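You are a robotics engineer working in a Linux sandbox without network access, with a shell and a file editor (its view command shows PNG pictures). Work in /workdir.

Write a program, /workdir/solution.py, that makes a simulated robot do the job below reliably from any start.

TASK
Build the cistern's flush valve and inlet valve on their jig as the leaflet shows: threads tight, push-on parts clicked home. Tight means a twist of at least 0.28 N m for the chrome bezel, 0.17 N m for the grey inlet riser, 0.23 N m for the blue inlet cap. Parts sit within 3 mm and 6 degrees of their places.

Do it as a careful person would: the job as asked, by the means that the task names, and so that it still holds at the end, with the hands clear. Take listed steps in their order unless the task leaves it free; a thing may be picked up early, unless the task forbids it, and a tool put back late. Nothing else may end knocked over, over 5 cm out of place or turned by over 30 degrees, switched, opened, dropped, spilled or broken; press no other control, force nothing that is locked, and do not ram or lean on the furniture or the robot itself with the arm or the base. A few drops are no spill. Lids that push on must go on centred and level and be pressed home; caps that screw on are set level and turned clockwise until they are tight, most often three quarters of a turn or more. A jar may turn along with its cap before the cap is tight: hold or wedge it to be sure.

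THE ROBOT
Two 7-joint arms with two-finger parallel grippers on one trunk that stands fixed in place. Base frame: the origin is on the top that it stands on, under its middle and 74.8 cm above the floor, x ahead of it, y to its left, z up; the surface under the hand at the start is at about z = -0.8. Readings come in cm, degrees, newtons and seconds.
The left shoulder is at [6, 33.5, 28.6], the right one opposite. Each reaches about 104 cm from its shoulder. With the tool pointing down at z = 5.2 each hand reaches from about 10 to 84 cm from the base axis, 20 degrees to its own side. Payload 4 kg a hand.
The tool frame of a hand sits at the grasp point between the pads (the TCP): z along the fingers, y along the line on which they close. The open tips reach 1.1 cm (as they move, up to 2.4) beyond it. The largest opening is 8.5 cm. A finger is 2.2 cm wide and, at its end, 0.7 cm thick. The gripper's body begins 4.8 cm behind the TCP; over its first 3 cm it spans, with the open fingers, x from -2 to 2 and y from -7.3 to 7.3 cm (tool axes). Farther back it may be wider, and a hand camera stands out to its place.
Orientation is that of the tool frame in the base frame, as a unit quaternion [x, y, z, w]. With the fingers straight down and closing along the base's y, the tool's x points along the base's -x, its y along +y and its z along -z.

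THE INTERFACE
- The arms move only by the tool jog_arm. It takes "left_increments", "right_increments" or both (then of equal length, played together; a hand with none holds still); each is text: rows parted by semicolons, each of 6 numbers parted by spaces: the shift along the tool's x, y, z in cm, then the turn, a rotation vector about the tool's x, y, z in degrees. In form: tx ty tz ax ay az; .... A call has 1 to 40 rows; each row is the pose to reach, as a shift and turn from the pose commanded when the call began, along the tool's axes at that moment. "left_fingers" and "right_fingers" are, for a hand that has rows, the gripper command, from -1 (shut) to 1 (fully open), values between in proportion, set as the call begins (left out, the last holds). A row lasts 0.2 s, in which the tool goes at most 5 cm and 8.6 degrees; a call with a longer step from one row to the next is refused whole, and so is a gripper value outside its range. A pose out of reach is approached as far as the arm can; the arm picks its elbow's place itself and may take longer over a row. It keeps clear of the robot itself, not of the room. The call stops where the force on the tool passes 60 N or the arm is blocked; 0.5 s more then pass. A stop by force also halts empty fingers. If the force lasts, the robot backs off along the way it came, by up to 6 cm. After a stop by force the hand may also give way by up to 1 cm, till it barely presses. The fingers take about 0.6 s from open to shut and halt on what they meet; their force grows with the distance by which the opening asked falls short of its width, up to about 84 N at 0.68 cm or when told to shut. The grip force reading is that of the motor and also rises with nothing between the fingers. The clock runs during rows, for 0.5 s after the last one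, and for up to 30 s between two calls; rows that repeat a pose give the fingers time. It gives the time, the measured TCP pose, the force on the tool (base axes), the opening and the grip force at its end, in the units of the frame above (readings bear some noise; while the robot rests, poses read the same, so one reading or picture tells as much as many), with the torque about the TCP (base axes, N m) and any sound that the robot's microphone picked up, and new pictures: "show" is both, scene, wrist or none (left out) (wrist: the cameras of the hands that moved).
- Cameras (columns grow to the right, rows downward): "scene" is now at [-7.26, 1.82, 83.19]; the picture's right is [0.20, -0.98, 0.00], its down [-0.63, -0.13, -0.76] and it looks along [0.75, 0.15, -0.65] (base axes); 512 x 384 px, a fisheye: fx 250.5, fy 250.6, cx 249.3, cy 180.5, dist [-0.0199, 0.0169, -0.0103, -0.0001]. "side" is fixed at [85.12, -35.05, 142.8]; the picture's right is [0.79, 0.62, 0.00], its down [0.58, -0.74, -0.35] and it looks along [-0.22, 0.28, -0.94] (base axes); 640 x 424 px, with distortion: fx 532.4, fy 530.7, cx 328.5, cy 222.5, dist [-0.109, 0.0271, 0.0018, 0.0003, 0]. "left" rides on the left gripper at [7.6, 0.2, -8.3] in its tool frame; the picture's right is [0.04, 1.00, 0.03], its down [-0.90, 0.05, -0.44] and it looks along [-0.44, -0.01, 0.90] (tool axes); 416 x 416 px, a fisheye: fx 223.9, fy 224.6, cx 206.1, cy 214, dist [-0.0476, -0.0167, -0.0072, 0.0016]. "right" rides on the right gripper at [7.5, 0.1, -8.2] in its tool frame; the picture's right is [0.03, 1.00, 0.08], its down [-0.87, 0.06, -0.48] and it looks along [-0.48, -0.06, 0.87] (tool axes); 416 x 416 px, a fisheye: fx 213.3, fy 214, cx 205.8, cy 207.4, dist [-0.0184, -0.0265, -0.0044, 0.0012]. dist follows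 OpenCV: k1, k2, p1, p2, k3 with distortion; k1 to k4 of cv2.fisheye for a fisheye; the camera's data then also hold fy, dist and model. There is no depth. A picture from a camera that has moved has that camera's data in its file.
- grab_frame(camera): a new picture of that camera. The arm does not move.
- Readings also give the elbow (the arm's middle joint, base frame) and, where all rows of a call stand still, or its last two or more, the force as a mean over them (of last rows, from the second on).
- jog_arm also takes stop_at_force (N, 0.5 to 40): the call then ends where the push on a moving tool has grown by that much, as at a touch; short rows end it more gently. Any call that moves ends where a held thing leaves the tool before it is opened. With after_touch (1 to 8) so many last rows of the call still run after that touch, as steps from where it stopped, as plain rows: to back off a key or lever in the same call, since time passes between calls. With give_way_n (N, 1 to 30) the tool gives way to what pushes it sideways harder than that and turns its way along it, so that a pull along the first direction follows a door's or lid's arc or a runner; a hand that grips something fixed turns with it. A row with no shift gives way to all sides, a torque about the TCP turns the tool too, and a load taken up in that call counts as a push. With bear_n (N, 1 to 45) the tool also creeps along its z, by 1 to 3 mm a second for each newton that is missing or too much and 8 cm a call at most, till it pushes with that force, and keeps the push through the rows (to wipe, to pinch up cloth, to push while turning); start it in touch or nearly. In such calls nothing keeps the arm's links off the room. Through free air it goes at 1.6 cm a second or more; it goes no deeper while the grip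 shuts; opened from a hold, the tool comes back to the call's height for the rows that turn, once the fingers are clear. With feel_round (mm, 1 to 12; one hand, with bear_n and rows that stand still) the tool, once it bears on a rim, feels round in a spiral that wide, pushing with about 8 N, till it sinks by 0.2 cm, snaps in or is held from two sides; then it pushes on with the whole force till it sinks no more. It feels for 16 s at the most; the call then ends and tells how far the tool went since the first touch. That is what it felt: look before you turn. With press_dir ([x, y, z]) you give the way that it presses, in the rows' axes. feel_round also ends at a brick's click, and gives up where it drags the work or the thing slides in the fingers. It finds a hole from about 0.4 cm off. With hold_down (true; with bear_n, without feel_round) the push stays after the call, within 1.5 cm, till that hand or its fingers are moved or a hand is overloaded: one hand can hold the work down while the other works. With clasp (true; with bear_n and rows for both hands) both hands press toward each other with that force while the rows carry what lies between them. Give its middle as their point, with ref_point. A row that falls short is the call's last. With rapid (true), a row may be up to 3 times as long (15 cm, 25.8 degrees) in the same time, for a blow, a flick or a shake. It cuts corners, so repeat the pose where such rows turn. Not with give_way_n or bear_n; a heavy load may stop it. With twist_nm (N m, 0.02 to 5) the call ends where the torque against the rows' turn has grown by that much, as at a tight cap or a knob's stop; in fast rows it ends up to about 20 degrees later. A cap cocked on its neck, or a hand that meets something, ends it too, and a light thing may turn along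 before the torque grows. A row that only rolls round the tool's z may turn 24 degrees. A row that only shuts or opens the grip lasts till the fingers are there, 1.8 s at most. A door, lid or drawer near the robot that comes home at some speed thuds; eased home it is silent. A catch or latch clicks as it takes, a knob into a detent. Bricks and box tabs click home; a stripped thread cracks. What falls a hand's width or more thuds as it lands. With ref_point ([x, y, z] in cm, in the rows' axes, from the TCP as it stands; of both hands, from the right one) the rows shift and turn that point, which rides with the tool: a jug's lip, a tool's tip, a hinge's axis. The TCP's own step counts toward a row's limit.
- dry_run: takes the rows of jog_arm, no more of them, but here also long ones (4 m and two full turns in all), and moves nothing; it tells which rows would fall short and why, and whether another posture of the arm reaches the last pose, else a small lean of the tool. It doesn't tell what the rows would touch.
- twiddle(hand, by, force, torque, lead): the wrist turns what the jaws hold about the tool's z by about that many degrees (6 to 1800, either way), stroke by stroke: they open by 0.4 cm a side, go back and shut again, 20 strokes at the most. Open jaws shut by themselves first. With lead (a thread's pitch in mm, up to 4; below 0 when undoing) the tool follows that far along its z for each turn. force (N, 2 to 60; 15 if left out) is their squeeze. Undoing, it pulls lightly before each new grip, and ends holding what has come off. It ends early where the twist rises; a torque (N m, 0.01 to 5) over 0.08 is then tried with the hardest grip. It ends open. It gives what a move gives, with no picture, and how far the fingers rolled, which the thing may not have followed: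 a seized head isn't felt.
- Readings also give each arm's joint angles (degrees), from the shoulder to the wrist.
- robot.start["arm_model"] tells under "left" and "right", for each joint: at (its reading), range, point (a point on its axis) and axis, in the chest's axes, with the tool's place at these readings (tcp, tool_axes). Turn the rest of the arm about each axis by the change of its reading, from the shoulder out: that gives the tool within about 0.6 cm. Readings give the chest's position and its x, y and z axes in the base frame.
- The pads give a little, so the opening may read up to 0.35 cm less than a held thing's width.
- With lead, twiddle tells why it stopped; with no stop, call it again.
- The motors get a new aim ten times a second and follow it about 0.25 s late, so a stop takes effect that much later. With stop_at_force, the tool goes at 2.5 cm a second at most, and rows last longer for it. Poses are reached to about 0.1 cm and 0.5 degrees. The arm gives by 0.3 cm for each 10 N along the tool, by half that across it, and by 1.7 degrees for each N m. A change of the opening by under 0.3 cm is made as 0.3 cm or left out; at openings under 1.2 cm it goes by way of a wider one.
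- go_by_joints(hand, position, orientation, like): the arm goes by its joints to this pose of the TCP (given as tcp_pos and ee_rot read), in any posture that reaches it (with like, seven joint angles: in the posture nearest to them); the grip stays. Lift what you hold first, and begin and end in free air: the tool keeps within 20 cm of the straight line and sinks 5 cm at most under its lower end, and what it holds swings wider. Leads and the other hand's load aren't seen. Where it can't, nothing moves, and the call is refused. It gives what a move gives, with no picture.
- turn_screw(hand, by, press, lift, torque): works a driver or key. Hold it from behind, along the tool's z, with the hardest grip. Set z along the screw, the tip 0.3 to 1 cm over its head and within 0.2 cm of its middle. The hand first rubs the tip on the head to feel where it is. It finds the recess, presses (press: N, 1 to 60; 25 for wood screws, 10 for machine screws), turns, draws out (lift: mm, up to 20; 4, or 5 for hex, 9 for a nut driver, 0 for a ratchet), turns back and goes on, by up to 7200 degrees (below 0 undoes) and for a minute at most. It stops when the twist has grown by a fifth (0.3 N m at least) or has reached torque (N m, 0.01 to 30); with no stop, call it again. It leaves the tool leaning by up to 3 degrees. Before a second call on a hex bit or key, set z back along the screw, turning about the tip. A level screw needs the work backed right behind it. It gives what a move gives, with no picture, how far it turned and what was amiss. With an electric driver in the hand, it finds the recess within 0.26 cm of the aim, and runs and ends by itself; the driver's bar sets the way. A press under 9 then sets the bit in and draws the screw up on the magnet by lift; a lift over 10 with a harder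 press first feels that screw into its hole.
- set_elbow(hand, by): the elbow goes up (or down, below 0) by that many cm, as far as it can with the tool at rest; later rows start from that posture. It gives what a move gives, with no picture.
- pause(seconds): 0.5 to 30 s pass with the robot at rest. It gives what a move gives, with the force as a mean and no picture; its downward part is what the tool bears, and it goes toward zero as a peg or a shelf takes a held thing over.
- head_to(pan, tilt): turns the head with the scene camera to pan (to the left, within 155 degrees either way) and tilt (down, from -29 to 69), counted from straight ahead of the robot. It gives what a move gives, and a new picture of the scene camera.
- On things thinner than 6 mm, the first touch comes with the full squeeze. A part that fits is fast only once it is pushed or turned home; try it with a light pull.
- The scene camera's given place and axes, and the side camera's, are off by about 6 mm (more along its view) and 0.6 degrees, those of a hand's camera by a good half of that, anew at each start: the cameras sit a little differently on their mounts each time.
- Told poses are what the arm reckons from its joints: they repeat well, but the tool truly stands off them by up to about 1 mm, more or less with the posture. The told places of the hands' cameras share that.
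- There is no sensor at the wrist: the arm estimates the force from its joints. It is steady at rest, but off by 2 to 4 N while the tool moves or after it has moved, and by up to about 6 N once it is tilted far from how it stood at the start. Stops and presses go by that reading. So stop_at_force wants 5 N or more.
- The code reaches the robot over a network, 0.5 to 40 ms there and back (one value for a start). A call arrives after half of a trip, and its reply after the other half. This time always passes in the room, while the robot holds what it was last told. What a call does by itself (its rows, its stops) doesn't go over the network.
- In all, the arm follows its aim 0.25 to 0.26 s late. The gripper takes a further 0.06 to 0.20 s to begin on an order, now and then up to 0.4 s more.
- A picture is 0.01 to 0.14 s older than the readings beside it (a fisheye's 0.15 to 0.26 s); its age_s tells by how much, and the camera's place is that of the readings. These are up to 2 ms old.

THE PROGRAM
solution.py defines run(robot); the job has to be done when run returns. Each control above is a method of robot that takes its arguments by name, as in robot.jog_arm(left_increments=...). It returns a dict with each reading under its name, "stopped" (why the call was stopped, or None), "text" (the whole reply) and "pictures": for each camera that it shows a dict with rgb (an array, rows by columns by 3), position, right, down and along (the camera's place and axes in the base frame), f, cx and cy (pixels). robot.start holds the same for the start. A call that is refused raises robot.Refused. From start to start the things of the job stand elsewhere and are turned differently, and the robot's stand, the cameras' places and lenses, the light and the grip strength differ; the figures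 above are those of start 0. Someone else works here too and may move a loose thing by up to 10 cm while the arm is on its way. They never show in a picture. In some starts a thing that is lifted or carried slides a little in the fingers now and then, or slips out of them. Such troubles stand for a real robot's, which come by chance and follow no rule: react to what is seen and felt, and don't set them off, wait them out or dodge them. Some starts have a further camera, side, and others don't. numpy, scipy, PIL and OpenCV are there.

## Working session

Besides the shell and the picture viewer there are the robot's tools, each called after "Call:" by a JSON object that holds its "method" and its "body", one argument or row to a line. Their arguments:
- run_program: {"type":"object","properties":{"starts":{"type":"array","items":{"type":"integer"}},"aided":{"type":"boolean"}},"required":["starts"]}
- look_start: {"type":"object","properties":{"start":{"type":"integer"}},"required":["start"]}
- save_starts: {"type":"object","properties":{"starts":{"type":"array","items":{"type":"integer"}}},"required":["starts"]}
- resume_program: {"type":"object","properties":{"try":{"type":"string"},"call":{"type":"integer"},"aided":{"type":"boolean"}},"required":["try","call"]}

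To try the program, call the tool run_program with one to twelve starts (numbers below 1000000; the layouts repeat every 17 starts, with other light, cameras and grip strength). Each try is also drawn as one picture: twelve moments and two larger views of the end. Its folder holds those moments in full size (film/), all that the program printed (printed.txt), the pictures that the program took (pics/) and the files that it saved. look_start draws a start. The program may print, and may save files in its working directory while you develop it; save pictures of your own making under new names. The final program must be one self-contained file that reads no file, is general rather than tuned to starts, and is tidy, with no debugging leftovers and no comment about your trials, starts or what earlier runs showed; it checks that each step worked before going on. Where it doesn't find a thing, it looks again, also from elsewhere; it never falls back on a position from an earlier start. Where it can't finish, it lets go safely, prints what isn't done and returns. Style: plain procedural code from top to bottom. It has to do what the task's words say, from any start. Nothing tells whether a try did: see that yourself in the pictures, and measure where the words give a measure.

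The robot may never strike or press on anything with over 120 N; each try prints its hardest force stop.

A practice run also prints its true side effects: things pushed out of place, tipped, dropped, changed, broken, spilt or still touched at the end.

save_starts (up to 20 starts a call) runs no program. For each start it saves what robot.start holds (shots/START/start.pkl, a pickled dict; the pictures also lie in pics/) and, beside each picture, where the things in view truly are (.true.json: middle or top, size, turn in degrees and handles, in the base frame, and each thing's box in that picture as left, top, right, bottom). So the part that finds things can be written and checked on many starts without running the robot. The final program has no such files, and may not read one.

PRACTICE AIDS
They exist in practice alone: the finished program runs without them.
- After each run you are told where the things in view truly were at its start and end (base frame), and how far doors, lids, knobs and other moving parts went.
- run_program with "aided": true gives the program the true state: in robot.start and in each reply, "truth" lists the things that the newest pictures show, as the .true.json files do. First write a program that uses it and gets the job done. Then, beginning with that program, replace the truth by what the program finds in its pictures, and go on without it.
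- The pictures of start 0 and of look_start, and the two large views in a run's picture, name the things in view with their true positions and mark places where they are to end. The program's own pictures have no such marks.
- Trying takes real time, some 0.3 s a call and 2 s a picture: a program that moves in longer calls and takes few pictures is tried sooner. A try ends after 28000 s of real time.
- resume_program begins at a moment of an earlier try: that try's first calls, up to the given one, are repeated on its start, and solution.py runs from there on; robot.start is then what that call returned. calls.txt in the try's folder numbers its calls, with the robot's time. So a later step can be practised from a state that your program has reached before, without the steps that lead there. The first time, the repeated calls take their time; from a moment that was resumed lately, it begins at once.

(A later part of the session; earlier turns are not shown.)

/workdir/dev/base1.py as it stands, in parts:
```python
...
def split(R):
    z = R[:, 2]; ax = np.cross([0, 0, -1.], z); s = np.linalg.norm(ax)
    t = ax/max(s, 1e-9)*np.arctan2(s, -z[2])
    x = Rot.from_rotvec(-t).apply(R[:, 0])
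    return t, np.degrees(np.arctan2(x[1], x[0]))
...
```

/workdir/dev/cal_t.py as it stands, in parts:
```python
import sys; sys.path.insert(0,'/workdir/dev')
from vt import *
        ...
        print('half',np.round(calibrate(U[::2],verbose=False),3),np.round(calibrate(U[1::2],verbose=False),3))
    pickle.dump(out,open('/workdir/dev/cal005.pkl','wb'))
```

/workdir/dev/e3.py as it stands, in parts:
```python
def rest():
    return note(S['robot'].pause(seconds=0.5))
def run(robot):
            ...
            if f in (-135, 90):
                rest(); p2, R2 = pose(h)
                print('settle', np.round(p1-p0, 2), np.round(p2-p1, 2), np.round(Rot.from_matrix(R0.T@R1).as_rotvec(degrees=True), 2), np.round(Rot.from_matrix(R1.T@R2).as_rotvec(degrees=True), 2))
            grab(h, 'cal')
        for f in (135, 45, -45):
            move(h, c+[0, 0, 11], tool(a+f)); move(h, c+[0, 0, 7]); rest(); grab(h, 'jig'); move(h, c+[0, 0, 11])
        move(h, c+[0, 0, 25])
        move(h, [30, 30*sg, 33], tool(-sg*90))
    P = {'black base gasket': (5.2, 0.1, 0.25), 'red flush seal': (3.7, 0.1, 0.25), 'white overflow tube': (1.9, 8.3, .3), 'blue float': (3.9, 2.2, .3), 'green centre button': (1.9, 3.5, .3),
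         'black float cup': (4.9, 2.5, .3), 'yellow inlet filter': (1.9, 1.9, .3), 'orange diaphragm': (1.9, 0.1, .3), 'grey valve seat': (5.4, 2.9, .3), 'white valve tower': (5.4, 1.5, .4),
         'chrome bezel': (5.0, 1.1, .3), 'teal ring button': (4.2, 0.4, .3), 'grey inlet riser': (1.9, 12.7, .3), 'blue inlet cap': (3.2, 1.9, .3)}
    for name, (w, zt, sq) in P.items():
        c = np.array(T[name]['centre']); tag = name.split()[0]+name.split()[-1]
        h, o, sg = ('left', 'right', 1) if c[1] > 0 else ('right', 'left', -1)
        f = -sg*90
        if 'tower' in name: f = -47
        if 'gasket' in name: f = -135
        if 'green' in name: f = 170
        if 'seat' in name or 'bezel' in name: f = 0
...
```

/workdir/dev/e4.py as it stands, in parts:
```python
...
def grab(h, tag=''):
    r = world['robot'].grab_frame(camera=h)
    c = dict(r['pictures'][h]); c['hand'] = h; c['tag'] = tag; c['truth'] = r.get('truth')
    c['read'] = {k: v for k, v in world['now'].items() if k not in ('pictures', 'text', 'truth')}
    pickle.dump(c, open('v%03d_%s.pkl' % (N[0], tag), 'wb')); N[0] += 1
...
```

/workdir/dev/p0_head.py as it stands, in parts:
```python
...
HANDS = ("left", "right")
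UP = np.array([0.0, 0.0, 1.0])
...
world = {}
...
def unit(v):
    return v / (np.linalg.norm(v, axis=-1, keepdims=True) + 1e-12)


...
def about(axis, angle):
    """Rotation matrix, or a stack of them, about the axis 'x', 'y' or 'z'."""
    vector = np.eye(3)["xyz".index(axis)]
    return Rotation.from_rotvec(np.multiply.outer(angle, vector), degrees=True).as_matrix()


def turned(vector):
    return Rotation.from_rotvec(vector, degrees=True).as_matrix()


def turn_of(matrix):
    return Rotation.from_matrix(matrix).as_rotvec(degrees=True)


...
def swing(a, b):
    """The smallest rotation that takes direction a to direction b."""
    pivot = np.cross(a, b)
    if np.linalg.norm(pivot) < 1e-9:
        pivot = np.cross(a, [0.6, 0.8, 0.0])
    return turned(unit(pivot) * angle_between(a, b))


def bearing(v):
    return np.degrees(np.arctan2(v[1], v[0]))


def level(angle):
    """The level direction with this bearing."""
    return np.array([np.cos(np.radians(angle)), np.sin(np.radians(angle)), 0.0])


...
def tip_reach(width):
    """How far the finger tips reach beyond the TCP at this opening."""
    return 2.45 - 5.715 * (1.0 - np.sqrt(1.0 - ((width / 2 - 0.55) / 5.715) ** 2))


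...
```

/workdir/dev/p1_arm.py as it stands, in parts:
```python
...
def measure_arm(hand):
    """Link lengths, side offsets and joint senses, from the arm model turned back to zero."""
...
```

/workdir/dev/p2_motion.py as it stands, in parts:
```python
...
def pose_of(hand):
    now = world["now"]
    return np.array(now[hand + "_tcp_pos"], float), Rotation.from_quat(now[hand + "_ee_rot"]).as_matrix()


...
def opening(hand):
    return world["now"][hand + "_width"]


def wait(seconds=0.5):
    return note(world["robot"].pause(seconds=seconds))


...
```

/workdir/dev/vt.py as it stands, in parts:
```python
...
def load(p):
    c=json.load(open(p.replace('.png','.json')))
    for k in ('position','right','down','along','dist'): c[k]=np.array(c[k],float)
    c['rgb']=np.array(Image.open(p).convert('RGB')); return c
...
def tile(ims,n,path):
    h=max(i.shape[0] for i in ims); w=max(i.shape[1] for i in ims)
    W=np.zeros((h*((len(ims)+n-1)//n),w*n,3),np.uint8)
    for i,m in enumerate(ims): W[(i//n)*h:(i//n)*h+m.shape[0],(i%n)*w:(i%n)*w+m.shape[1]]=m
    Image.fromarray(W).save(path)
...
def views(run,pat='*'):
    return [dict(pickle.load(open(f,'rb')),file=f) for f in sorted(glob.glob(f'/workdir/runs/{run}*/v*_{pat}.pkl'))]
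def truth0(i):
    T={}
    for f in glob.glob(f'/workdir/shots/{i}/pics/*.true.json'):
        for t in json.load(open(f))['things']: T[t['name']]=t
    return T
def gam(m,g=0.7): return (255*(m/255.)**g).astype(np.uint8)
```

View /tmp/t.png

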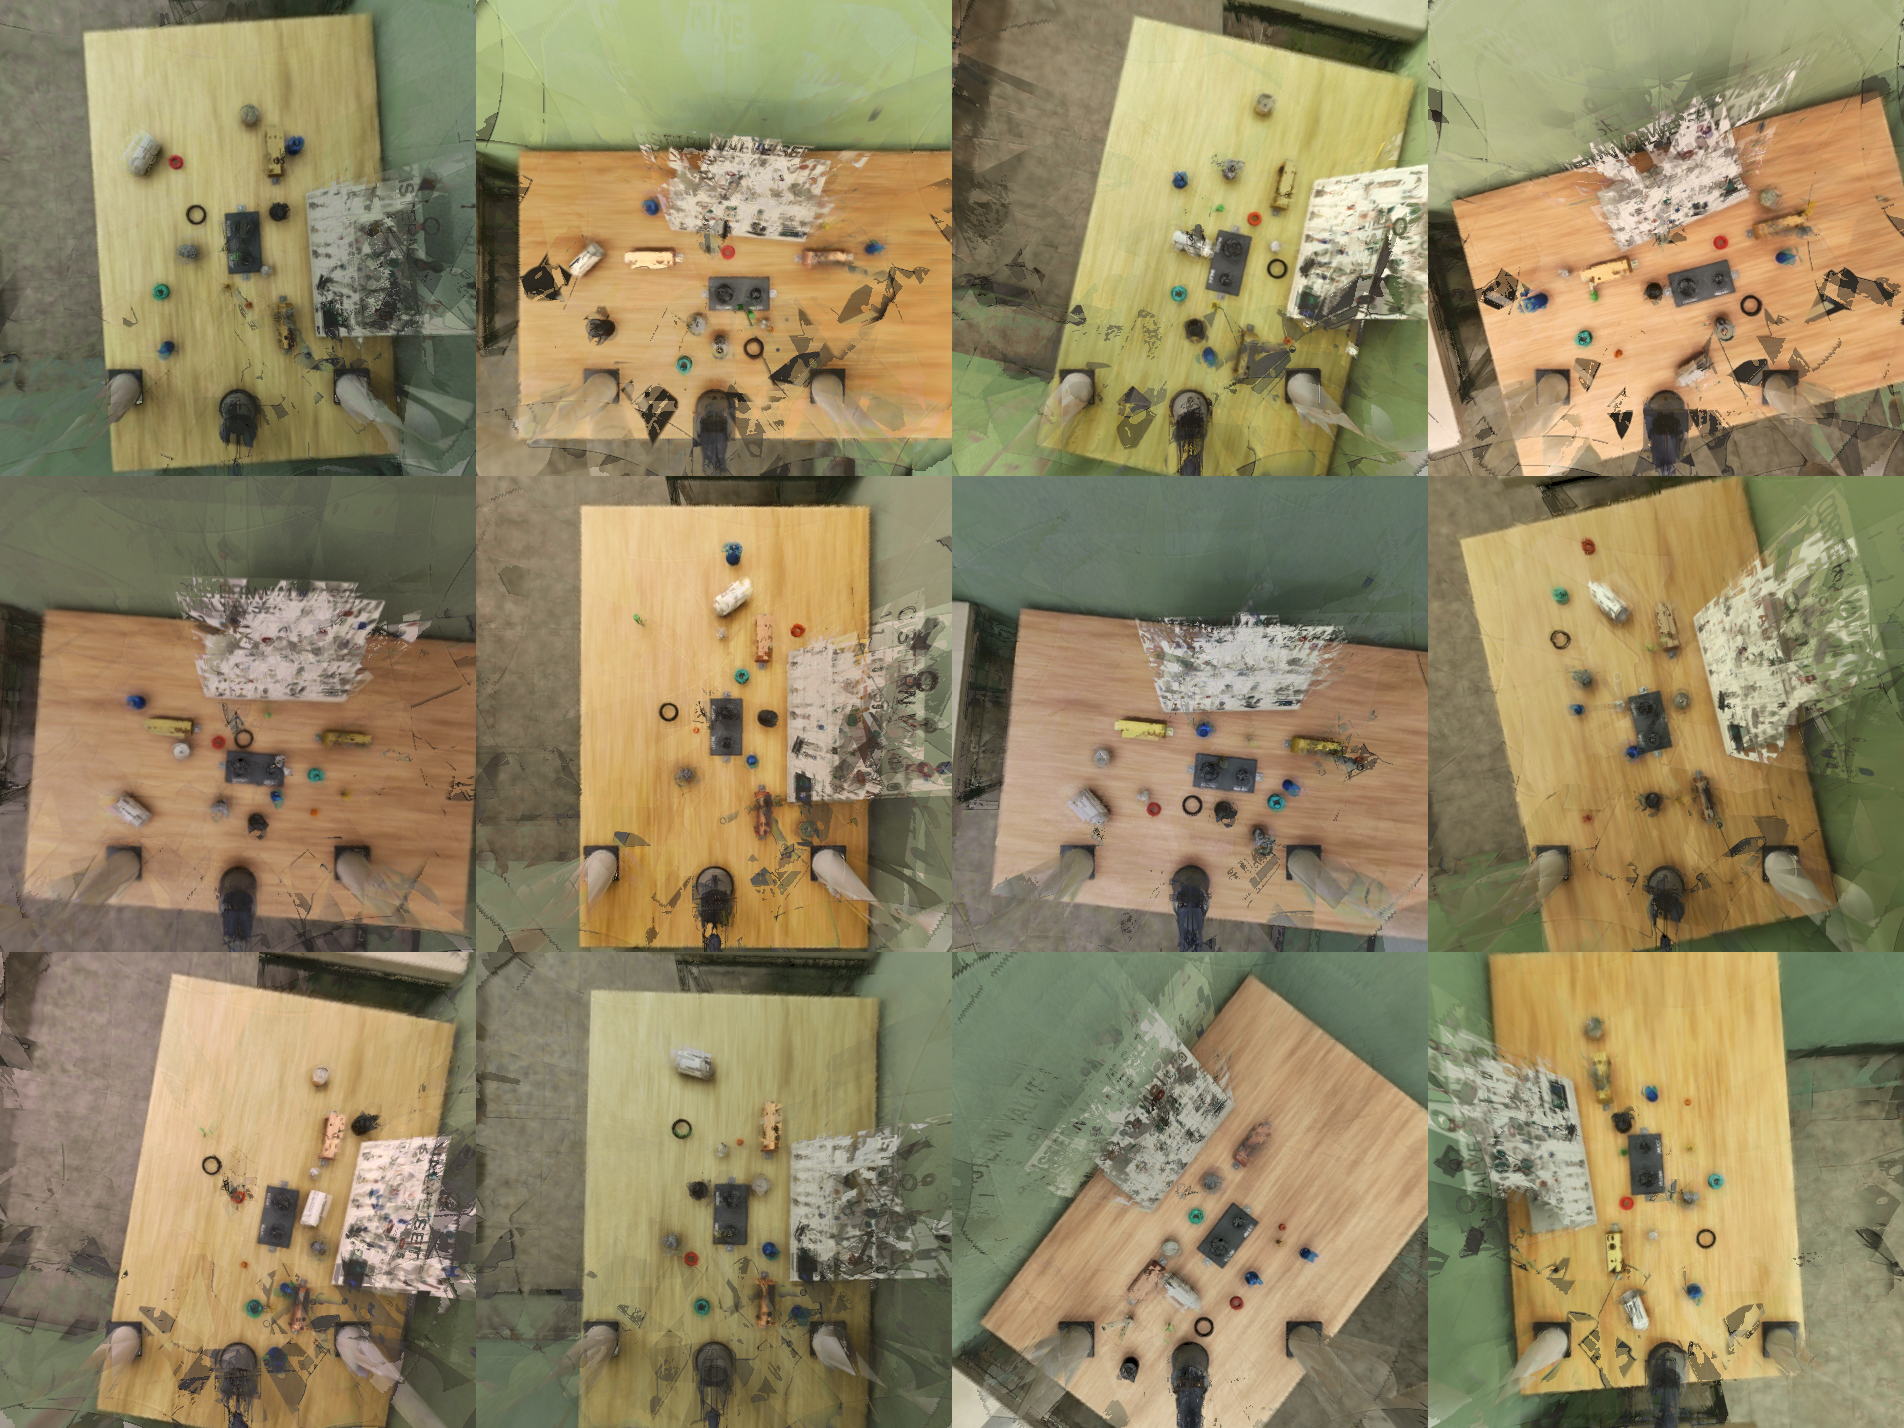

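```bash
cd /workdir && cat > dev/p0b_shapes.py <<'E'
# ---------------------------------------------------------------- the things' shapes

# Each part as a stack of rings from its foot up: (low, high, inner radius, outer radius).
# All things share one size factor, which is measured on the jig.
RINGS = {
    "gasket": [(0, 0.7, 2.2, 2.85)],
    "seat": [(0, 3.0, 1.0, 1.75), (3.0, 3.8, 1.0, 2.9), (3.8, 4.4, 2.08, 2.4)],
    "seal": [(0, 0.7, 1.08, 1.92)],
    "tube": [(0, 1.6, 0.65, 0.95), (1.6, 1.9, 0.65, 1.7), (1.9, 10.4, 0.65, 0.95)],
    "float": [(0, 3.6, 1.1, 2.1)],
    "tower": [(0, 10.0, 2.5, 2.9), (10.0, 10.6, 1.05, 2.9), (10.6, 11.6, 1.05, 1.8)],
    "bezel": [(0, 1.0, 1.85, 2.4), (1.0, 1.3, 0.42, 2.4), (1.3, 1.7, 0.42, 2.7), (1.7, 2.2, 2.38, 2.7)],
    "ring": [(0, 1.5, 1.1, 2.25)],
    "button": [(0, 2.5, 0, 0.32), (2.5, 5.0, 0, 1.0)],
    "riser": [(0, 1.2, 0.7, 1.0), (1.2, 2.2, 0.7, 1.55), (2.2, 5.5, 0.7, 1.0), (5.5, 6.0, 0.7, 1.6),
              (6.0, 13.2, 0.7, 1.0)],
    "cup": [(0, 4.0, 1.15, 2.6)],
    "filter": [(0, 1.8, 0, 0.62), (1.8, 2.7, 0, 1.0), (2.7, 3.3, 0, 0.3)],
    "diaphragm": [(0, 0.9, 0.4, 1.0)],
    "cap": [(0, 2.8, 1.1, 1.7), (2.8, 3.3, 0, 1.7)],
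}

# The jig in its own frame: x from the flush boss to the inlet boss, y toward the leaflet.
# Rings are (x, y, low, high, inner, outer), boxes (x, y, low, high, half length, half width).
FLUSH_X, INLET_X = -4.5, 5.5
JIG = {"rings": [(FLUSH_X, 0, 0.8, 3.2, 1.85, 2.95), (FLUSH_X, 0, 3.2, 3.7, 1.85, 2.1),
                 (INLET_X, 0, 0.8, 3.0, 1.05, 1.8)],
       "boxes": [(0, 0, 0, 0.8, 9.0, 4.9)]}


def shape(name):
    return np.array(RINGS[name], float) * world["scale"]


def length(name):
    return shape(name)[-1, 1]


def body_of(name):
    return {"rings": [(0, 0) + ring for ring in RINGS[name]], "boxes": []}


E
cat > dev/p3_see.py <<'E'
# ---------------------------------------------------------------- pictures

def project(view, points):
    """Pixels of base-frame points in a hand camera's fisheye picture."""
    local = (points - view["eye"]) @ view["axes"]
    out = np.hypot(local[..., 0], local[..., 1]) + 1e-9
    angle = np.arctan2(out, local[..., 2])
    k, square = view["dist"], angle * angle
    bent = angle * (1 + square * (k[0] + square * (k[1] + square * (k[2] + square * k[3]))))
    bent = np.where(angle > 1.25, 10.0, bent)
    return local[..., :2] * (bent / out)[..., None] * view["focal"] + view["centre"]


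def sample(image, pixels):
    """Interpolated values at pixels of any array shape; zero outside the image."""
    flat = pixels.reshape(-1, 2).astype(np.float32)
    grid = np.zeros((len(flat) // 256 + 1, 256, 2), np.float32)
    grid.reshape(-1, 2)[:len(flat)] = flat
    values = cv2.remap(image, grid, None, cv2.INTER_LINEAR)
    return values.reshape((-1,) + image.shape[2:])[:len(flat)].reshape(pixels.shape[:-1] + image.shape[2:])


def blur(image, sigma):
    return cv2.GaussianBlur(image, (0, 0), sigma)


def mount(view, error):
    """Sets a view's true place from the told one and the error of the camera's mount."""
    view["eye"] = view["told_eye"] + view["told_axes"] @ error[:3]
    view["axes"] = view["told_axes"] @ turned(error[3:6])


def mask_gripper(view):
    """Marks the pixels that show the room, not the own gripper or the lens's dark border."""
    rows, columns = np.indices(view["log"].shape[:2])
    free = (np.hypot(columns - view["centre"][0], rows - view["centre"][1]) < 1.04 * view["focal"][0]).astype(np.uint8)
    half, tip = view["width"] / 2, tip_reach(view["width"])
    pad = [(x, y, z) for x in (-1.15, 1.15) for y in (half, half + 1.1) for z in (tip, tip - 4)]
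    joint = [(x, y, z) for x in (-2, 2) for y in (half - 0.1, half + 3.4) for z in (tip - 3.9, tip - 6)]
    knuckle = [(x, y, -8.0) for x in (-2, 2) for y in (0.3, 4.0, 7.6)]
    palm = [(x, y, z) for x in (-3, 0, 3) for y in (0, 2, 4) for z in (-5.5, -9)]
    for corners, side in itertools.product((pad, joint + knuckle, palm), (-1, 1)):
        corners = np.array(corners) * [1, side, 1]
        between = (corners[:, None] + (corners - corners[:, None]) * np.linspace(0, 1, 9)[:, None, None, None])
        pixels = project(view, between.reshape(-1, 3) @ view["tool"].T + view["tcp"])
        pixels = pixels[np.abs(pixels - view["centre"]).max(axis=1) < 600]
        if len(pixels) > 2:
            cv2.fillConvexPoly(free, cv2.convexHull(np.round(pixels).astype(np.int32)), 0)
    view["free"] = cv2.erode(free, np.ones((3, 3), np.uint8), borderValue=0).astype(np.float32)


def make_view(hand, picture):
    """A picture with its camera, in log colours, and the direction of the edge at each pixel."""
    log = np.log(picture["rgb"].astype(np.float32) + 12.0)
    smooth = blur(log, 0.7)
    dx, dy = cv2.Sobel(smooth, cv2.CV_32F, 1, 0) / 8, cv2.Sobel(smooth, cv2.CV_32F, 0, 1) / 8
    xx, yy, xy = (dx * dx).mean(axis=2), (dy * dy).mean(axis=2), (dx * dy).mean(axis=2)
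    floor = 0.02 ** 2 + (1.2 * np.exp(-smooth.mean(axis=2))) ** 2
    tcp, tool = pose_of(hand)
    view = {"hand": hand, "tcp": tcp, "tool": tool, "width": opening(hand), "log": log,
            "tone": blur(picture["rgb"].astype(np.float32), 0.6),
            "edge": np.dstack([xx - yy, 2 * xy]) / (xx + yy + floor)[..., None],
            "told_eye": np.array(picture["position"], float),
            "told_axes": np.column_stack([picture["right"], picture["down"], picture["along"]]),
            "focal": np.array([picture["f"], picture["fy"]]),
            "centre": np.array([picture["cx"], picture["cy"]]), "dist": picture["dist"]}
    mount(view, world["mounts"][hand])
    mask_gripper(view)
    return view


def look(hand):
    """A picture from this hand's camera, once the arm has come to rest."""
    wait()
    return make_view(hand, world["robot"].grab_frame(camera=hand)["pictures"][hand])


# ---------------------------------------------------------------- fitting shapes to edges

def hidden(body, points, eye):
    """Which points the body hides from the eye; all in the body's frame."""
    ray = eye - points
    ray = np.where(np.abs(ray) < 1e-9, 1e-9, ray)
    result = np.zeros(len(points), bool)
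    skin = 0.025

    def span(axis, low, high):
        a, b = (low - points[:, axis]) / ray[:, axis], (high - points[:, axis]) / ray[:, axis]
        return np.minimum(a, b), np.maximum(a, b)

    for x, y, low, high, inner, outer in body["rings"]:
        enter, leave = span(2, low + skin, high - skin)
        flat = points[:, :2] - (x, y)
        a, b, c = (ray[:, :2] ** 2).sum(axis=1), (flat * ray[:, :2]).sum(axis=1), (flat ** 2).sum(axis=1)
        root = np.sqrt(np.maximum(b * b - a * (c - (outer - skin) ** 2), 0))
        enter = np.maximum(np.maximum(enter, (-b - root) / a), 0)
        leave = np.minimum(np.minimum(leave, (-b + root) / a), 1)
        farthest = np.maximum(c + enter * (2 * b + enter * a), c + leave * (2 * b + leave * a))
        result |= (enter < leave) & (farthest > (inner + skin) ** 2)
    for x, y, low, high, half_x, half_y in body["boxes"]:
        spans = np.array([span(0, x - half_x + skin, x + half_x - skin), span(1, y - half_y + skin, y + half_y - skin),
                          span(2, low + skin, high - skin)])
        result |= np.maximum(spans[:, 0].max(axis=0), 0) < np.minimum(spans[:, 1].min(axis=0), 1)
    return result


def outline(body, eye, spacing):
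    """Points on the edges and contours that the eye sees of a body, and their directions."""
    points, tangents = [], []

    def line(start, end):
        count = int(np.ceil(np.linalg.norm(np.subtract(end, start)) / spacing))
        points.append(np.linspace(start, end, 2 * count + 1)[1::2])
        tangents.append(np.tile(unit(np.subtract(end, start)), (count, 1)))

    circles = [(x, y, z, r) for x, y, low, high, inner, outer in body["rings"]
               for z in (low, high) for r in (inner, outer) if r > 0]
    for x, y, z, r in circles:
        if circles.count((x, y, z, r)) == 1:
            t = np.linspace(0, 2 * np.pi, max(8, int(2 * np.pi * r / spacing)), endpoint=False)
            points.append(np.c_[x + r * np.cos(t), y + r * np.sin(t), np.full(len(t), z)])
            tangents.append(np.c_[-np.sin(t), np.cos(t), np.zeros(len(t))])
    for x, y, low, high, _, outer in body["rings"]:
        away = eye[:2] - (x, y)
        if np.linalg.norm(away) > 1.3 * outer:
            for side in (-1, 1):
                touch = (x, y, 0) + outer * level(bearing(away) + side * np.degrees(np.arccos(outer / np.linalg.norm(away))))
                line(touch + low * UP, touch + high * UP)
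    for x, y, _, high, half_x, half_y in body["boxes"]:
        corners = [(x + a * half_x, y + b * half_y, high) for a, b in ((-1, -1), (1, -1), (1, 1), (-1, 1))]
        for i in range(4):
            line(corners[i - 1], corners[i])
    points, tangents = np.vstack(points), np.vstack(tangents)
    seen = ~hidden(body, points, eye)
    return points[seen], tangents[seen]


def pose_from(part):
    """A part's place as (origin, axes, scale)."""
    return part["foot"], swing(UP, part["axis"]), world["scale"]


def to_body(pose, points):
    return (points - pose[0]) @ pose[1] / pose[2]


def from_body(pose, points):
    return pose[0] + pose[2] * np.asarray(points, float) @ pose[1].T


def in_sight(view, points, screens):
    """Which points neither the gripper nor any of the screens, pairs of body and pose, hides."""
    seen = sample(view["free"], project(view, points)) > 0.99
    for body, pose in screens:
        seen &= ~hidden(body, to_body(pose, points), to_body(pose, view["eye"]))
    return seen


def seen_edges(view, body, pose, screens=(), pixels_apart=3.0):
    """The body's edge points in sight, their pixels, and their normals in the picture."""
    eye = to_body(pose, view["eye"])
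    points, tangents = outline(body, eye, pixels_apart * np.linalg.norm(eye) / view["focal"][0])
    points, tangents = from_body(pose, points), tangents @ pose[1].T
    seen = in_sight(view, points, screens)
    points, tangents = points[seen], tangents[seen]
    pixels = project(view, points)
    along = unit(project(view, points + 0.01 * tangents) - pixels)
    return points, pixels, along[:, ::-1] * [-1, 1]


def edge_match(view, pixels, normals):
    """From -1 to 1 for each pixel: how clearly an edge with this normal passes there."""
    doubled = np.c_[normals[:, 0] ** 2 - normals[:, 1] ** 2, 2 * normals[:, 0] * normals[:, 1]]
    return (sample(view["edge"], pixels) * doubled).sum(axis=-1)


def edge_score(views, body, pose, screens=()):
    matches = [edge_match(view, *seen_edges(view, body, pose, screens)[1:]) for view in views]
    matches = np.concatenate(matches)
    return matches.sum() / (len(matches) + 5)


def nearest_edges(view, pixels, normals, reach):
    """How far along each normal the likeliest edge lies, and how far it can be trusted."""
    offsets = np.arange(-reach - 1.0, reach + 1.01, 0.5)
    spots = pixels[:, None] + offsets[:, None] * normals[:, None]
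    along = (normals[:, ::-1] * [-1, 1])[:, None]
    profile = np.mean([sample(view["tone"], spots + s * along) for s in (-1, 0, 1)], axis=0)
    slope = np.linalg.norm(profile[:, 2:] - profile[:, :-2], axis=2)
    offsets = offsets[1:-1]
    peak = np.zeros_like(slope, bool)
    peak[:, 1:-1] = (slope[:, 1:-1] >= slope[:, :-2]) & (slope[:, 1:-1] > slope[:, 2:])
    peak &= sample(view["free"], spots[:, 1:-1]) > 0.99
    clear = slope / (slope + 6.0 + 0.06 * profile[:, 1:-1].mean(axis=2))
    best = np.clip(np.argmax(peak * clear * np.exp(-0.5 * (offsets / reach) ** 2), axis=1), 1, len(offsets) - 2)
    row = np.arange(len(pixels))
    before, at, after = slope[row, best - 1], slope[row, best], slope[row, best + 1]
    fine = 0.25 * (before - after) / np.minimum(before - 2 * at + after, -1e-6)
    return offsets[best] + np.clip(fine, -0.25, 0.25), peak[row, best] * clear[row, best] ** 2


def fit(views, body, pose, doubt, screens=(), frame=None, pivot=None, reaches=(4, 3, 2, 1.5, 1.5)):
    """Moves a body onto the edges in the views.

    doubt holds seven standard deviations of the first guess: the shift and the turn about
    the pivot, both along the frame's axes, and the share by which its size may be off.
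    """
    frame = np.eye(3) if frame is None else frame
    pivot = pose[0] if pivot is None else pivot
    doubt = np.array(doubt, float)
    change, now = np.zeros(7), pose
    for reach in reaches:
        slopes, misses, trusts = [], [], []
        for view in views:
            points, pixels, normals = seen_edges(view, body, now, screens)
            miss, trust = nearest_edges(view, pixels, normals, reach)
            pull = np.stack([((project(view, points + 0.01 * e) - pixels) * normals).sum(axis=1) / 0.01
                             for e in np.eye(3)], axis=1)
            arm = points - pivot - frame @ change[:3]
            slopes.append(np.c_[pull @ frame, np.radians(np.cross(arm, pull) @ frame), (pull * arm).sum(axis=1)])
            misses.append(miss)
            trusts.append(trust)
        slopes, misses, trusts = np.vstack(slopes), np.concatenate(misses), np.concatenate(trusts)
        misses, slopes = misses + slopes @ change, slopes * doubt
        guess = change / np.maximum(doubt, 1e-12)
        for width in (0.6 * reach, 0.4 * reach, 0.3 * reach):
            weight = trusts / (1 + ((misses - slopes @ guess) / width) ** 2) ** 2 / (0.5 * reach) ** 2
            guess = np.linalg.solve((slopes.T * weight) @ slopes + np.eye(7), (slopes.T * weight) @ misses)
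        change = guess * doubt
        turn, size = turned(frame @ change[3:6]), 1 + change[6]
        now = (pivot + frame @ change[:3] + size * turn @ (pose[0] - pivot), turn @ pose[1], pose[2] * size)
    return now


E
cat > dev/off.py <<'E'
# offline helpers
import sys,types,time,os; sys.path.insert(0,'/workdir/dev')
import vt, pickle, glob, json
from vt import tile, gam, truth0
for _f in sorted(glob.glob('/workdir/dev/p[0-9]*.py')): exec(compile(open(_f).read(),_f,'exec'))
np.set_printoptions(precision=2,suppress=True,linewidth=170)
FULL={'gasket':'black base gasket','seat':'grey valve seat','seal':'red flush seal','tube':'white overflow tube','float':'blue float','tower':'white valve tower','bezel':'chrome bezel','ring':'teal ring button','button':'green centre button','riser':'grey inlet riser','cup':'black float cup','filter':'yellow inlet filter','diaphragm':'orange diaphragm','cap':'blue inlet cap'}
SC=np.array([1.005,0.966,1.03,1.026,1.03,1.012,1.035,0.986,0.987,0.984,0.965,1.035,0.973,0.979,1.017,1.021,0.992])/1.0355
def reset():
    world.clear()
    world['robot']=types.SimpleNamespace(start=pickle.load(open('/workdir/shots/1/start.pkl','rb')))
    world['arms']={h:measure_arm(h) for h in HANDS}
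    world.update(now=world['robot'].start,held={},parts={},fixtures=[],bench=-0.4,scale=0.966,mounts={h:np.zeros(6) for h in HANDS})
reset()
def mk(c):
    if isinstance(c,str): f=c; c=pickle.load(open(f,'rb')); c['file']=f
    world['now']=c['read']; v=make_view(c['hand'],c); v['rgb']=c['rgb']; v['tag']=c['tag']; v['truth']=c.get('truth'); v['raw']=c; return v
def raw(run,pat='*'): return sorted(glob.glob(f'/workdir/runs/{run}/v*_{pat}.pkl'))
def overlay(v,items,size=300,half=None,screens=(),g=0.65):
    px=[seen_edges(v,b,p,screens,2.0)[1] for b,p in items]; P=np.vstack(px)
    if not len(P): P=project(v,items[0][1][0][None]); P=np.clip(P,0,416)
    c=(P.max(0)+P.min(0))/2; half=half or (P.max(0)-P.min(0)).max()/2*1.15+6
    k=size/2/half; M=np.array([[k,0,size/2-k*c[0]],[0,k,size/2-k*c[1]]])
    m=gam(cv2.warpAffine(v['rgb'],M,(size,size),flags=cv2.INTER_CUBIC),g).copy()
    for q,col in zip(px,[(255,0,255),(0,255,0),(0,255,255),(255,255,0)]*9):
        for u in q@M[:,:2].T+M[:,2]: cv2.circle(m,(int(round(u[0])),int(round(u[1]))),0 if size<250 else 1,col,-1)
    return m
def label(m,s):
    cv2.putText(m,s,(2,12),0,0.42,(0,0,0),3); cv2.putText(m,s,(2,12),0,0.42,(255,255,0),1); return m
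E
cat > /tmp/a.py <<'E'
exec(open('/workdir/dev/off.py').read())
cal=pickle.load(open('dev/cal005.pkl','rb')); world['mounts']=cal; world['scale']=SC[1]; z0=-0.81
T=truth0(1); ims=[]
C=[mk(f) for f in raw('005_start1','cal')+raw('005_start1','jig')]
for n,full in FULL.items():
    tag=full.split()[0]+full.split()[-1]
    V=[mk(f) for f in raw('005_start1',tag+'_a*')]
    c=np.array(T[full]['centre']); pose=(np.r_[c[:2],z0+(1.87 if n=='riser' else 0)],np.eye(3),SC[1])
    d=[.2,.2,0,0,0,0,0]
    if n=='tower': a=level(-47+180); pose=(c-a*length(n)/2,swing(UP,a),SC[1]); d=[.2,.2,.05,0,0,2,0]
    p=fit(V,body_of(n),pose,d)
    print(n,p[0]-pose[0],round(edge_score(V,body_of(n),p),2))
    ims.append(overlay(V[1],[(body_of(n),p)],370))
p=(np.array([31,-5.5,z0]),about('z',-86),SC[1])
p=fit(C,JIG,p,[1,1,0,0,0,3,0],reaches=(8,6,4,3,2,1.5)); print(p[0],turn_of(p[1]))
for i in (1,16,17,18,20): ims.append(overlay(C[i],[(JIG,p)],370))
v=V[0]; m=v['rgb'].copy(); m[v['free']<1,0]=160; ims.append(cv2.resize(m,(370,370)))
tile(ims,5,'/tmp/t.png')
E
python3 /tmp/a.py
```

```text
gasket [0.09 0.   0.  ] 0.79
seat [ 0.04 -0.02  0.  ] 0.7
seal [ 0.09 -0.01  0.  ] 0.87
tube [-0.02 -0.02  0.  ] 0.79
float [-0.03 -0.05  0.  ] 0.84
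tower [ 0.14  0.24 -0.04] 0.71
bezel [0.06 0.07 0.  ] 0.68
ring [ 0.06 -0.    0.  ] 0.82
button [0.07 0.03 0.  ] 0.58
riser [0.05 0.03 0.  ] 0.62
cup [-0.16  0.05  0.  ] 0.77
filter [-0.09 -0.05  0.  ] 0.57
diaphragm [-0.03  0.    0.  ] 0.68
cap [-0.   -0.03  0.  ] 0.82
[30.52 -5.89 -0.81] [  0.    0.  -86.7]
```

View /tmp/t.png

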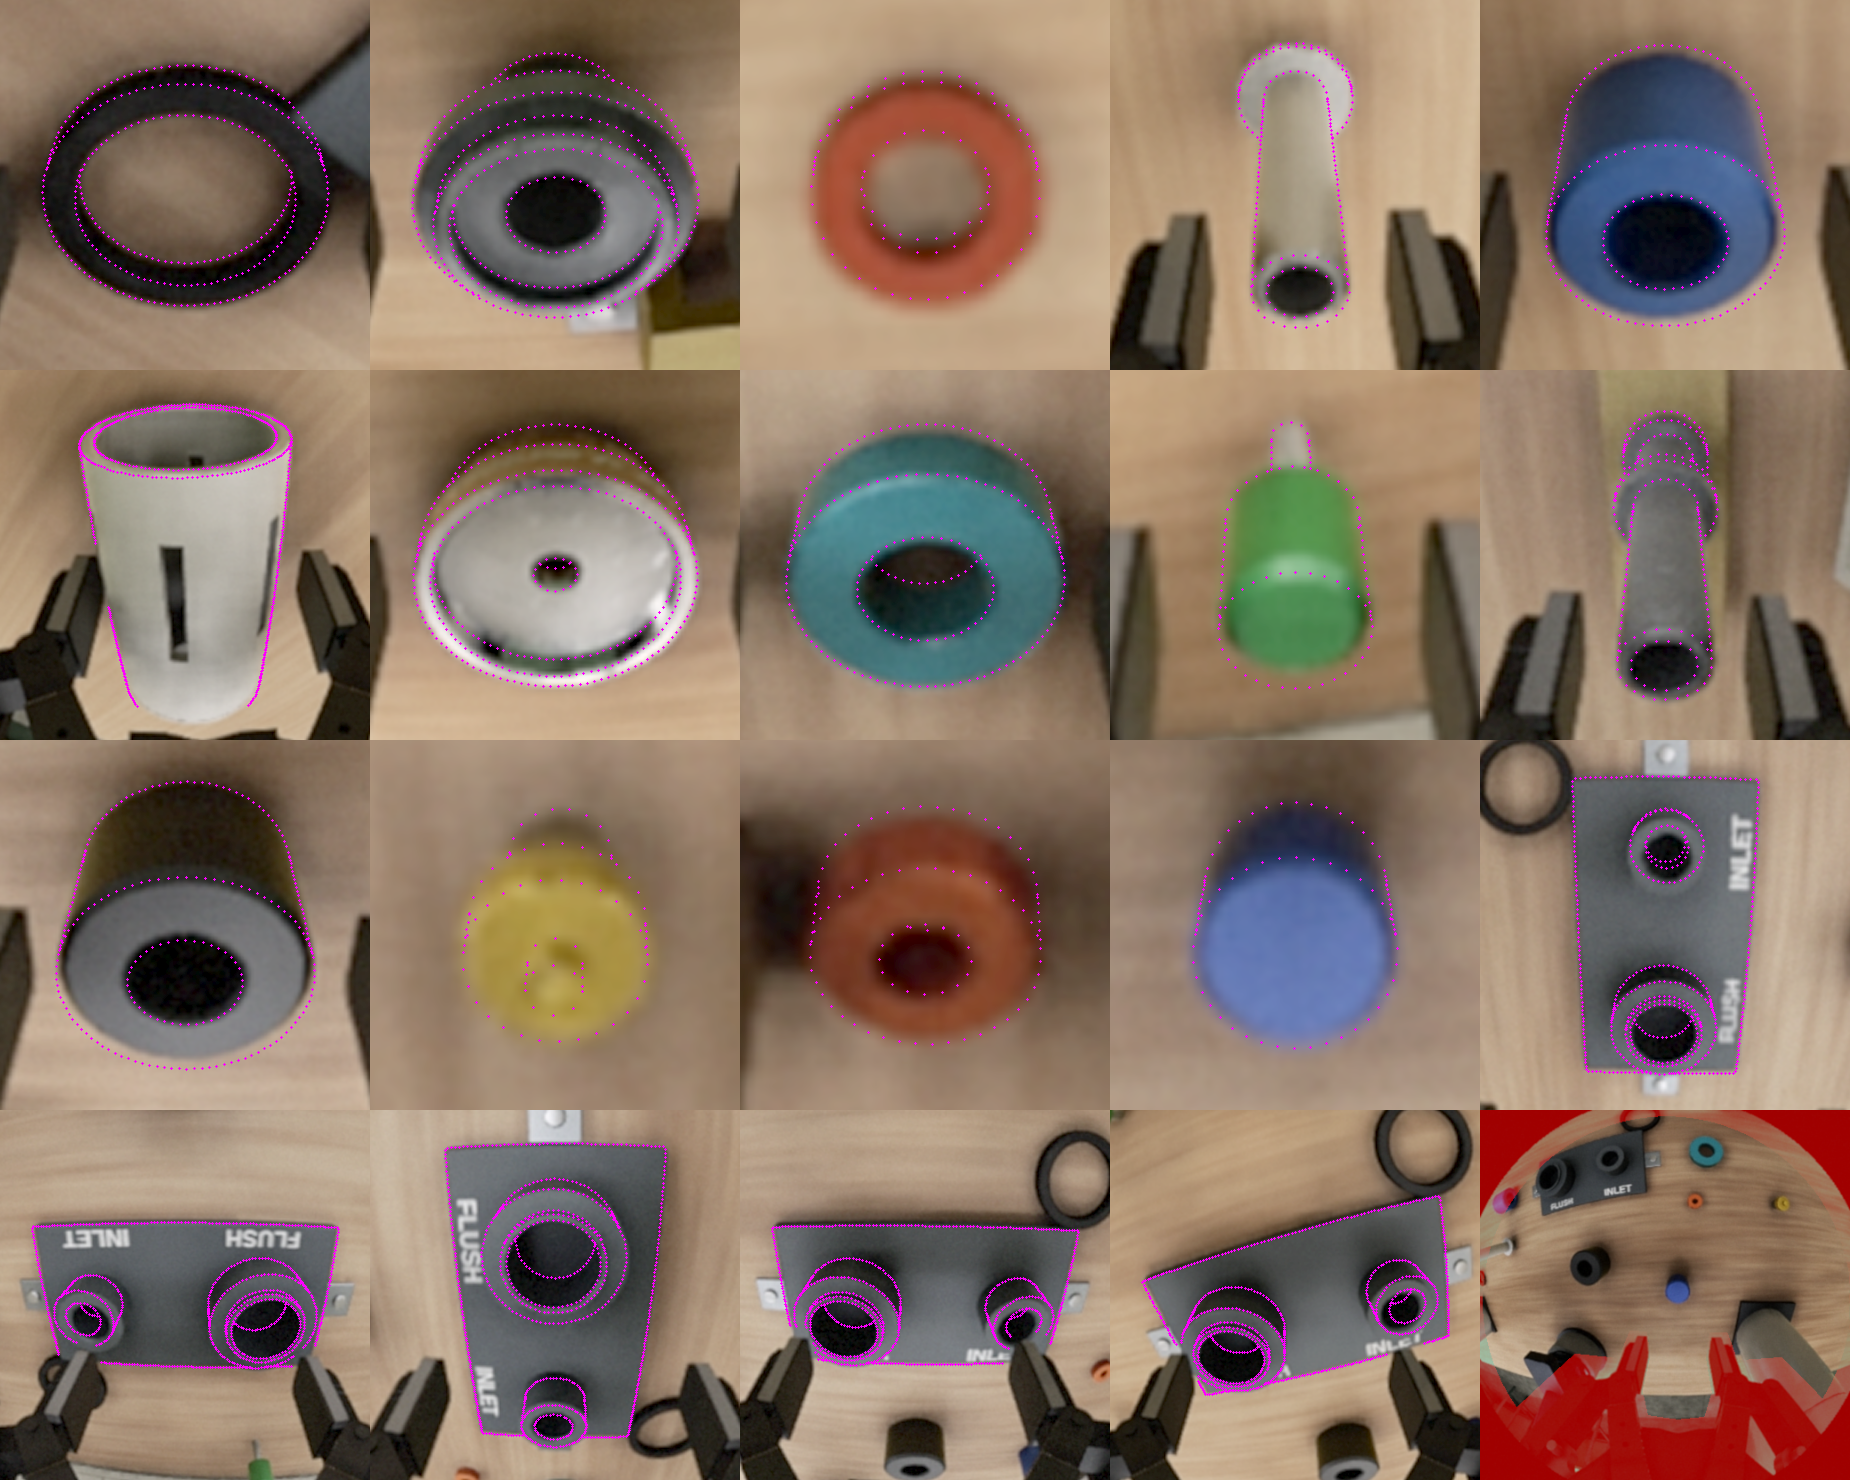

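```bash
cd /workdir && cat >> dev/off.py <<'E'
def circle_stats(items,body,xy=False,screens=()):
    """items: (view, pose); prints per circle the best change of radius and height"""
    circles=sorted({(x,y,z,r) for x,y,lo,hi,i,o in body['rings'] for z in (lo,hi) for r in (i,o) if r>0})
    rows={c:[] for c in circles}; sides={(x,y,lo,hi,o):[] for x,y,lo,hi,i,o in body['rings']}
    for v,pose in items:
        P,px,nr=seen_edges(v,body,pose,screens,2.0)
        if not len(P): continue
        miss,tr=nearest_edges(v,px,nr,2.5)
        pull=np.stack([((project(v,P+0.01*e)-px)*nr).sum(1)/0.01 for e in np.eye(3)],1)@pose[1]*pose[2]
        L=to_body(pose,P)
        for c in circles:
            d=L[:,:2]-c[:2]; k=(abs(np.hypot(*d.T)-c[3])<1e-4)&(abs(L[:,2]-c[2])<1e-4)
            rows[c].append(np.c_[(pull[k,:2]*unit(d[k])).sum(1),pull[k,2],pull[k,:2],miss[k],tr[k]])
        for c in sides:
            d=L[:,:2]-c[:2]; k=(abs(np.hypot(*d.T)-c[4])<1e-4)&(L[:,2]>c[2]+1e-3)&(L[:,2]<c[3]-1e-3)
            sides[c].append(miss[k]/(pull[k,:2]*unit(d[k])).sum(1))
    for c in circles:
        A=np.vstack(rows[c]); n=4 if xy else 2
        if len(A)<15: continue
        x=np.zeros(n)
        for w in (1.5,1,.7,.7,.7):
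            W=A[:,5]/(1+((A[:,4]-A[:,:n]@x)/w)**2)**2; x=np.linalg.solve((A[:,:n].T*W)@A[:,:n]+np.eye(n)*30,(A[:,:n].T*W)@A[:,4])
        print('  z%.2f r%.2f:'%(c[2],c[3]),np.round(x,2),'t%.1f'%W.mean(),end=';')
    print('  sides',[(c[4],round(float(np.median(np.concatenate(s))),2)) for c,s in sides.items() if len(np.concatenate(s))])
E
cat > /tmp/a.py <<'E'
exec(open('/workdir/dev/off.py').read())
cal=pickle.load(open('dev/cal005.pkl','rb')); world['mounts']=cal; world['scale']=SC[1]; z0=-0.81
T=truth0(1); ims=[]
C=[mk(f) for f in raw('005_start1','cal')+raw('005_start1','jig')]
for n,full in FULL.items():
    tag=full.split()[0]+full.split()[-1]
    V=[mk(f) for f in raw('005_start1',tag+'_a*')]
    c=np.array(T[full]['centre']); pose=(np.r_[c[:2],z0+(1.87 if n=='riser' else 0)],np.eye(3),SC[1])
    V+=[v for v in C if np.linalg.norm(v['eye']-c)<25]
    d=[.2,.2,0,0,0,0,0]
    if n=='tower': a=level(-47+180); pose=(c-a*length(n)/2,swing(UP,a),SC[1]); d=[.2,.2,.05,0,0,2,0]
    p=fit(V,body_of(n),pose,d)
    items=[(v,fit([v],body_of(n),p,[.02,.02,0,0,0,0,0])) for v in V]
    at=V[1]; h=at['hand']
    if n not in ('gasket','seal','filter','cap'):
      for f in raw('005_start1',tag+'_side'):
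        v=mk(f); tp,tR=pose_of(h); M=tR@at['tool'].T
        q=(tp+M@(p[0]-at['tcp']),M@p[1],p[2])
        w=opening(h); sc=[({'rings':[],'boxes':[(0,s*(w/2+.6),-6,tip_reach(w),1.2,.6) for s in (-1,1)]},(tp,tR,1.))]
        q=fit([v],body_of(n),q,[.1,.1,.1,1,1,1,0],sc); 
        v2=dict(v); P=project(v,from_body(sc[0][1],np.array(list(itertools.product((-1.3,1.3),(-w/2-1.2,w/2+1.2),(-6,tip_reach(w)+.1))))))
        cv2.fillConvexPoly(v['free'],cv2.convexHull(P.astype(np.int32)),0)
        items.append((v,q))
        if n in('tower','riser','tube','bezel'): ims.append(overlay(v,[(body_of(n),q)],370))
    print(n); circle_stats(items,body_of(n))
p=(np.array([30.5,-5.9,z0]),about('z',-86.7),SC[1])
p=fit(C,JIG,p,[1,1,0,0,0,3,0])
circle_stats([(v,p) for v in C],JIG,True)
plate={'rings':[],'boxes':JIG['boxes']}
q=fit(C,plate,p,[1,1,0.5,0,0,3,0.05],[(JIG,p)]); print(to_body(p,q[0]),q[2]/p[2],turn_of(q[1]@p[1].T))
tile(ims,5,'/tmp/t.png')
E
python3 /tmp/a.py
```

```text
gasket
  z0.00 r2.20: [-0.01  0.12] t0.5;  z0.00 r2.85: [0.02 0.06] t0.5;  z0.70 r2.20: [-0.04 -0.09] t0.3;  z0.70 r2.85: [0.03 0.06] t0.4;  sides [(2.85, 0.02)]
seat
  z0.00 r1.00: [ 0.02 -0.03] t0.3;  z0.00 r1.75: [-0.    0.05] t0.4;  z3.00 r1.75: [ 0.05 -0.03] t0.2;  z3.00 r2.90: [-0.02  0.  ] t0.4;  z3.80 r1.00: [ 0.03 -0.09] t0.5;  z3.80 r2.08: [-0.04  0.03] t0.5;  z3.80 r2.40: [ 0.   -0.02] t0.1;  z3.80 r2.90: [-0.03 -0.01] t0.3;  z4.40 r2.08: [ 0.   -0.03] t0.4;  z4.40 r2.40: [-0.04 -0.04] t0.2;  sides [(1.75, 0.02), (2.9, -0.03), (2.4, 0.0)]
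seal
  z0.00 r1.08: [-0.05 -0.01] t0.3;  z0.00 r1.92: [0.02 0.05] t0.6;  z0.70 r1.08: [0.   0.08] t0.1;  z0.70 r1.92: [0.12 0.03] t0.5;  sides [(1.92, 0.05)]
tube
  z0.00 r0.65: [-0.   0.1] t0.2;  z0.00 r0.95: [-0.05 -0.02] t0.1;  z1.60 r0.95: [0.04 0.07] t0.4;  z1.60 r1.70: [-0.03 -0.  ] t0.3;  z1.90 r0.95: [0.01 0.05] t0.3;  z1.90 r1.70: [ 0.02 -0.01] t0.3;  z10.40 r0.65: [ 0.02 -0.06] t0.5;  z10.40 r0.95: [ 0.03 -0.09] t0.2;  sides [(0.95, 0.01), (1.7, 0.01), (0.95, 0.01)]
float
  z0.00 r1.10: [-0.06 -0.1 ] t0.2;  z0.00 r2.10: [-0.04 -0.  ] t0.3;  z3.60 r1.10: [-0.02 -0.01] t0.4;  z3.60 r2.10: [-0.04 -0.17] t0.2;  sides [(2.1, -0.04)]
tower
  z0.00 r2.50: [-0.01  0.01] t0.3;  z0.00 r2.90: [-0.01 -0.03] t0.1;  z10.00 r2.50: [-0.    0.03] t0.2;  z10.60 r2.90: [-0.06 -0.05] t0.1;  z11.60 r1.80: [-0.03 -0.04] t0.2;  sides [(2.9, -0.0), (2.9, -0.03), (1.8, 0.02)]
bezel
  z0.00 r1.85: [0.   0.01] t0.5;  z0.00 r2.40: [-0.1  -0.01] t0.2;  z1.30 r2.40: [-0.04  0.13] t0.2;  z1.30 r2.70: [-0.05 -0.1 ] t0.2;  z1.70 r0.42: [ 0.02 -0.06] t0.6;  z1.70 r2.38: [-0.01 -0.1 ] t0.3;  z2.20 r2.38: [-0.01 -0.02] t0.4;  z2.20 r2.70: [-0.03  0.02] t0.3;  sides [(2.4, -0.04), (2.4, -0.06), (2.7, -0.05), (2.7, -0.02)]
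ring
  z0.00 r1.10: [ 0.04 -0.08] t0.1;  z0.00 r2.25: [-0.05  0.01] t0.3;  z1.50 r1.10: [-0.04 -0.01] t0.4;  z1.50 r2.25: [-0.02 -0.05] t0.2;  sides [(2.25, -0.03)]
button
  z0.00 r0.32: [-0.04 -0.01] t0.2;  z2.50 r1.00: [-0.04  0.  ] t0.3;  z5.00 r1.00: [-0.01 -0.21] t0.2;  sides [(0.32, -0.0), (1.0, -0.05)]
riser
  z0.00 r0.70: [-0. -0.] t0.5;  z0.00 r1.00: [0.01 0.  ] t0.4;  z1.20 r1.00: [ 0.01 -0.03] t0.1;  z1.20 r1.55: [-0.04  0.07] t0.2;  z2.20 r1.00: [-0.01  0.01] t0.2;  z2.20 r1.55: [0.01 0.06] t0.1;  z5.50 r1.00: [0.08 0.12] t0.2;  z5.50 r1.60: [-0.08  0.06] t0.1;  z6.00 r1.00: [0.04 0.01] t0.1;  z6.00 r1.60: [-0.01  0.08] t0.1;  z13.20 r0.70: [0.02 0.01] t0.4;  z13.20 r1.00: [ 0.03 -0.03] t0.2;  sides [(1.0, 0.01), (1.55, -0.02), (1.0, 0.01), (1.6, -0.08), (1.0, 0.01)]
cup
  z0.00 r1.15: [-0.   -0.16] t0.1;  z0.00 r2.60: [-0.07  0.01] t0.3;  z4.00 r1.15: [ 0.06 -0.04] t0.4;  z4.00 r2.60: [-0.04 -0.2 ] t0.2;  sides [(2.6, -0.04)]
filter
  z0.00 r0.62: [-0.02  0.04] t0.3;  z1.80 r1.00: [-0.03  0.02] t0.2;  z2.70 r1.00: [ 0.02 -0.07] t0.3;  z3.30 r0.30: [-0.07 -0.08] t0.2;  sides [(0.62, 0.04), (1.0, 0.03), (0.3, -0.13)]
diaphragm
  z0.00 r0.40: [0.01 0.01] t0.1;  z0.00 r1.00: [-0.02 -0.  ] t0.2;  z0.90 r0.40: [-0.02  0.02] t0.3;  z0.90 r1.00: [-0.02 -0.03] t0.2;  sides [(1.0, -0.05)]
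cap
  z0.00 r1.70: [ 0.02 -0.07] t0.3;  z3.30 r1.70: [-0.09 -0.05] t0.3;  sides [(1.7, 0.0), (1.7, 0.02)]
  z0.80 r1.85: [ 0.04 -0.13  0.01  0.01] t0.1;  z0.80 r2.95: [ 0.02 -0.03  0.01  0.03] t0.2;  z3.20 r2.10: [0.02 0.12 0.01 0.01] t0.2;  z3.20 r2.95: [0.03 0.13 0.02 0.01] t0.3;  z3.70 r1.85: [-0.    0.05  0.   -0.  ] t0.5;  z3.70 r2.10: [-0.13 -0.15  0.02  0.04] t0.2;  z0.80 r1.05: [0.05 0.01 0.08 0.04] t0.0;  z0.80 r1.80: [ 0.05  0.06 -0.08 -0.  ] t0.1;  z3.00 r1.05: [ 0.02  0.24 -0.44 -0.04] t0.3;  z3.00 r1.80: [-0.02 -0.06  0.08  0.03] t0.1;  sides [(2.95, -0.0), (2.1, -0.22), (1.8, -0.0)]
[ 0.02 -0.08 -0.22] 1.0030037275829415 [ 0.    0.   -0.07]
```

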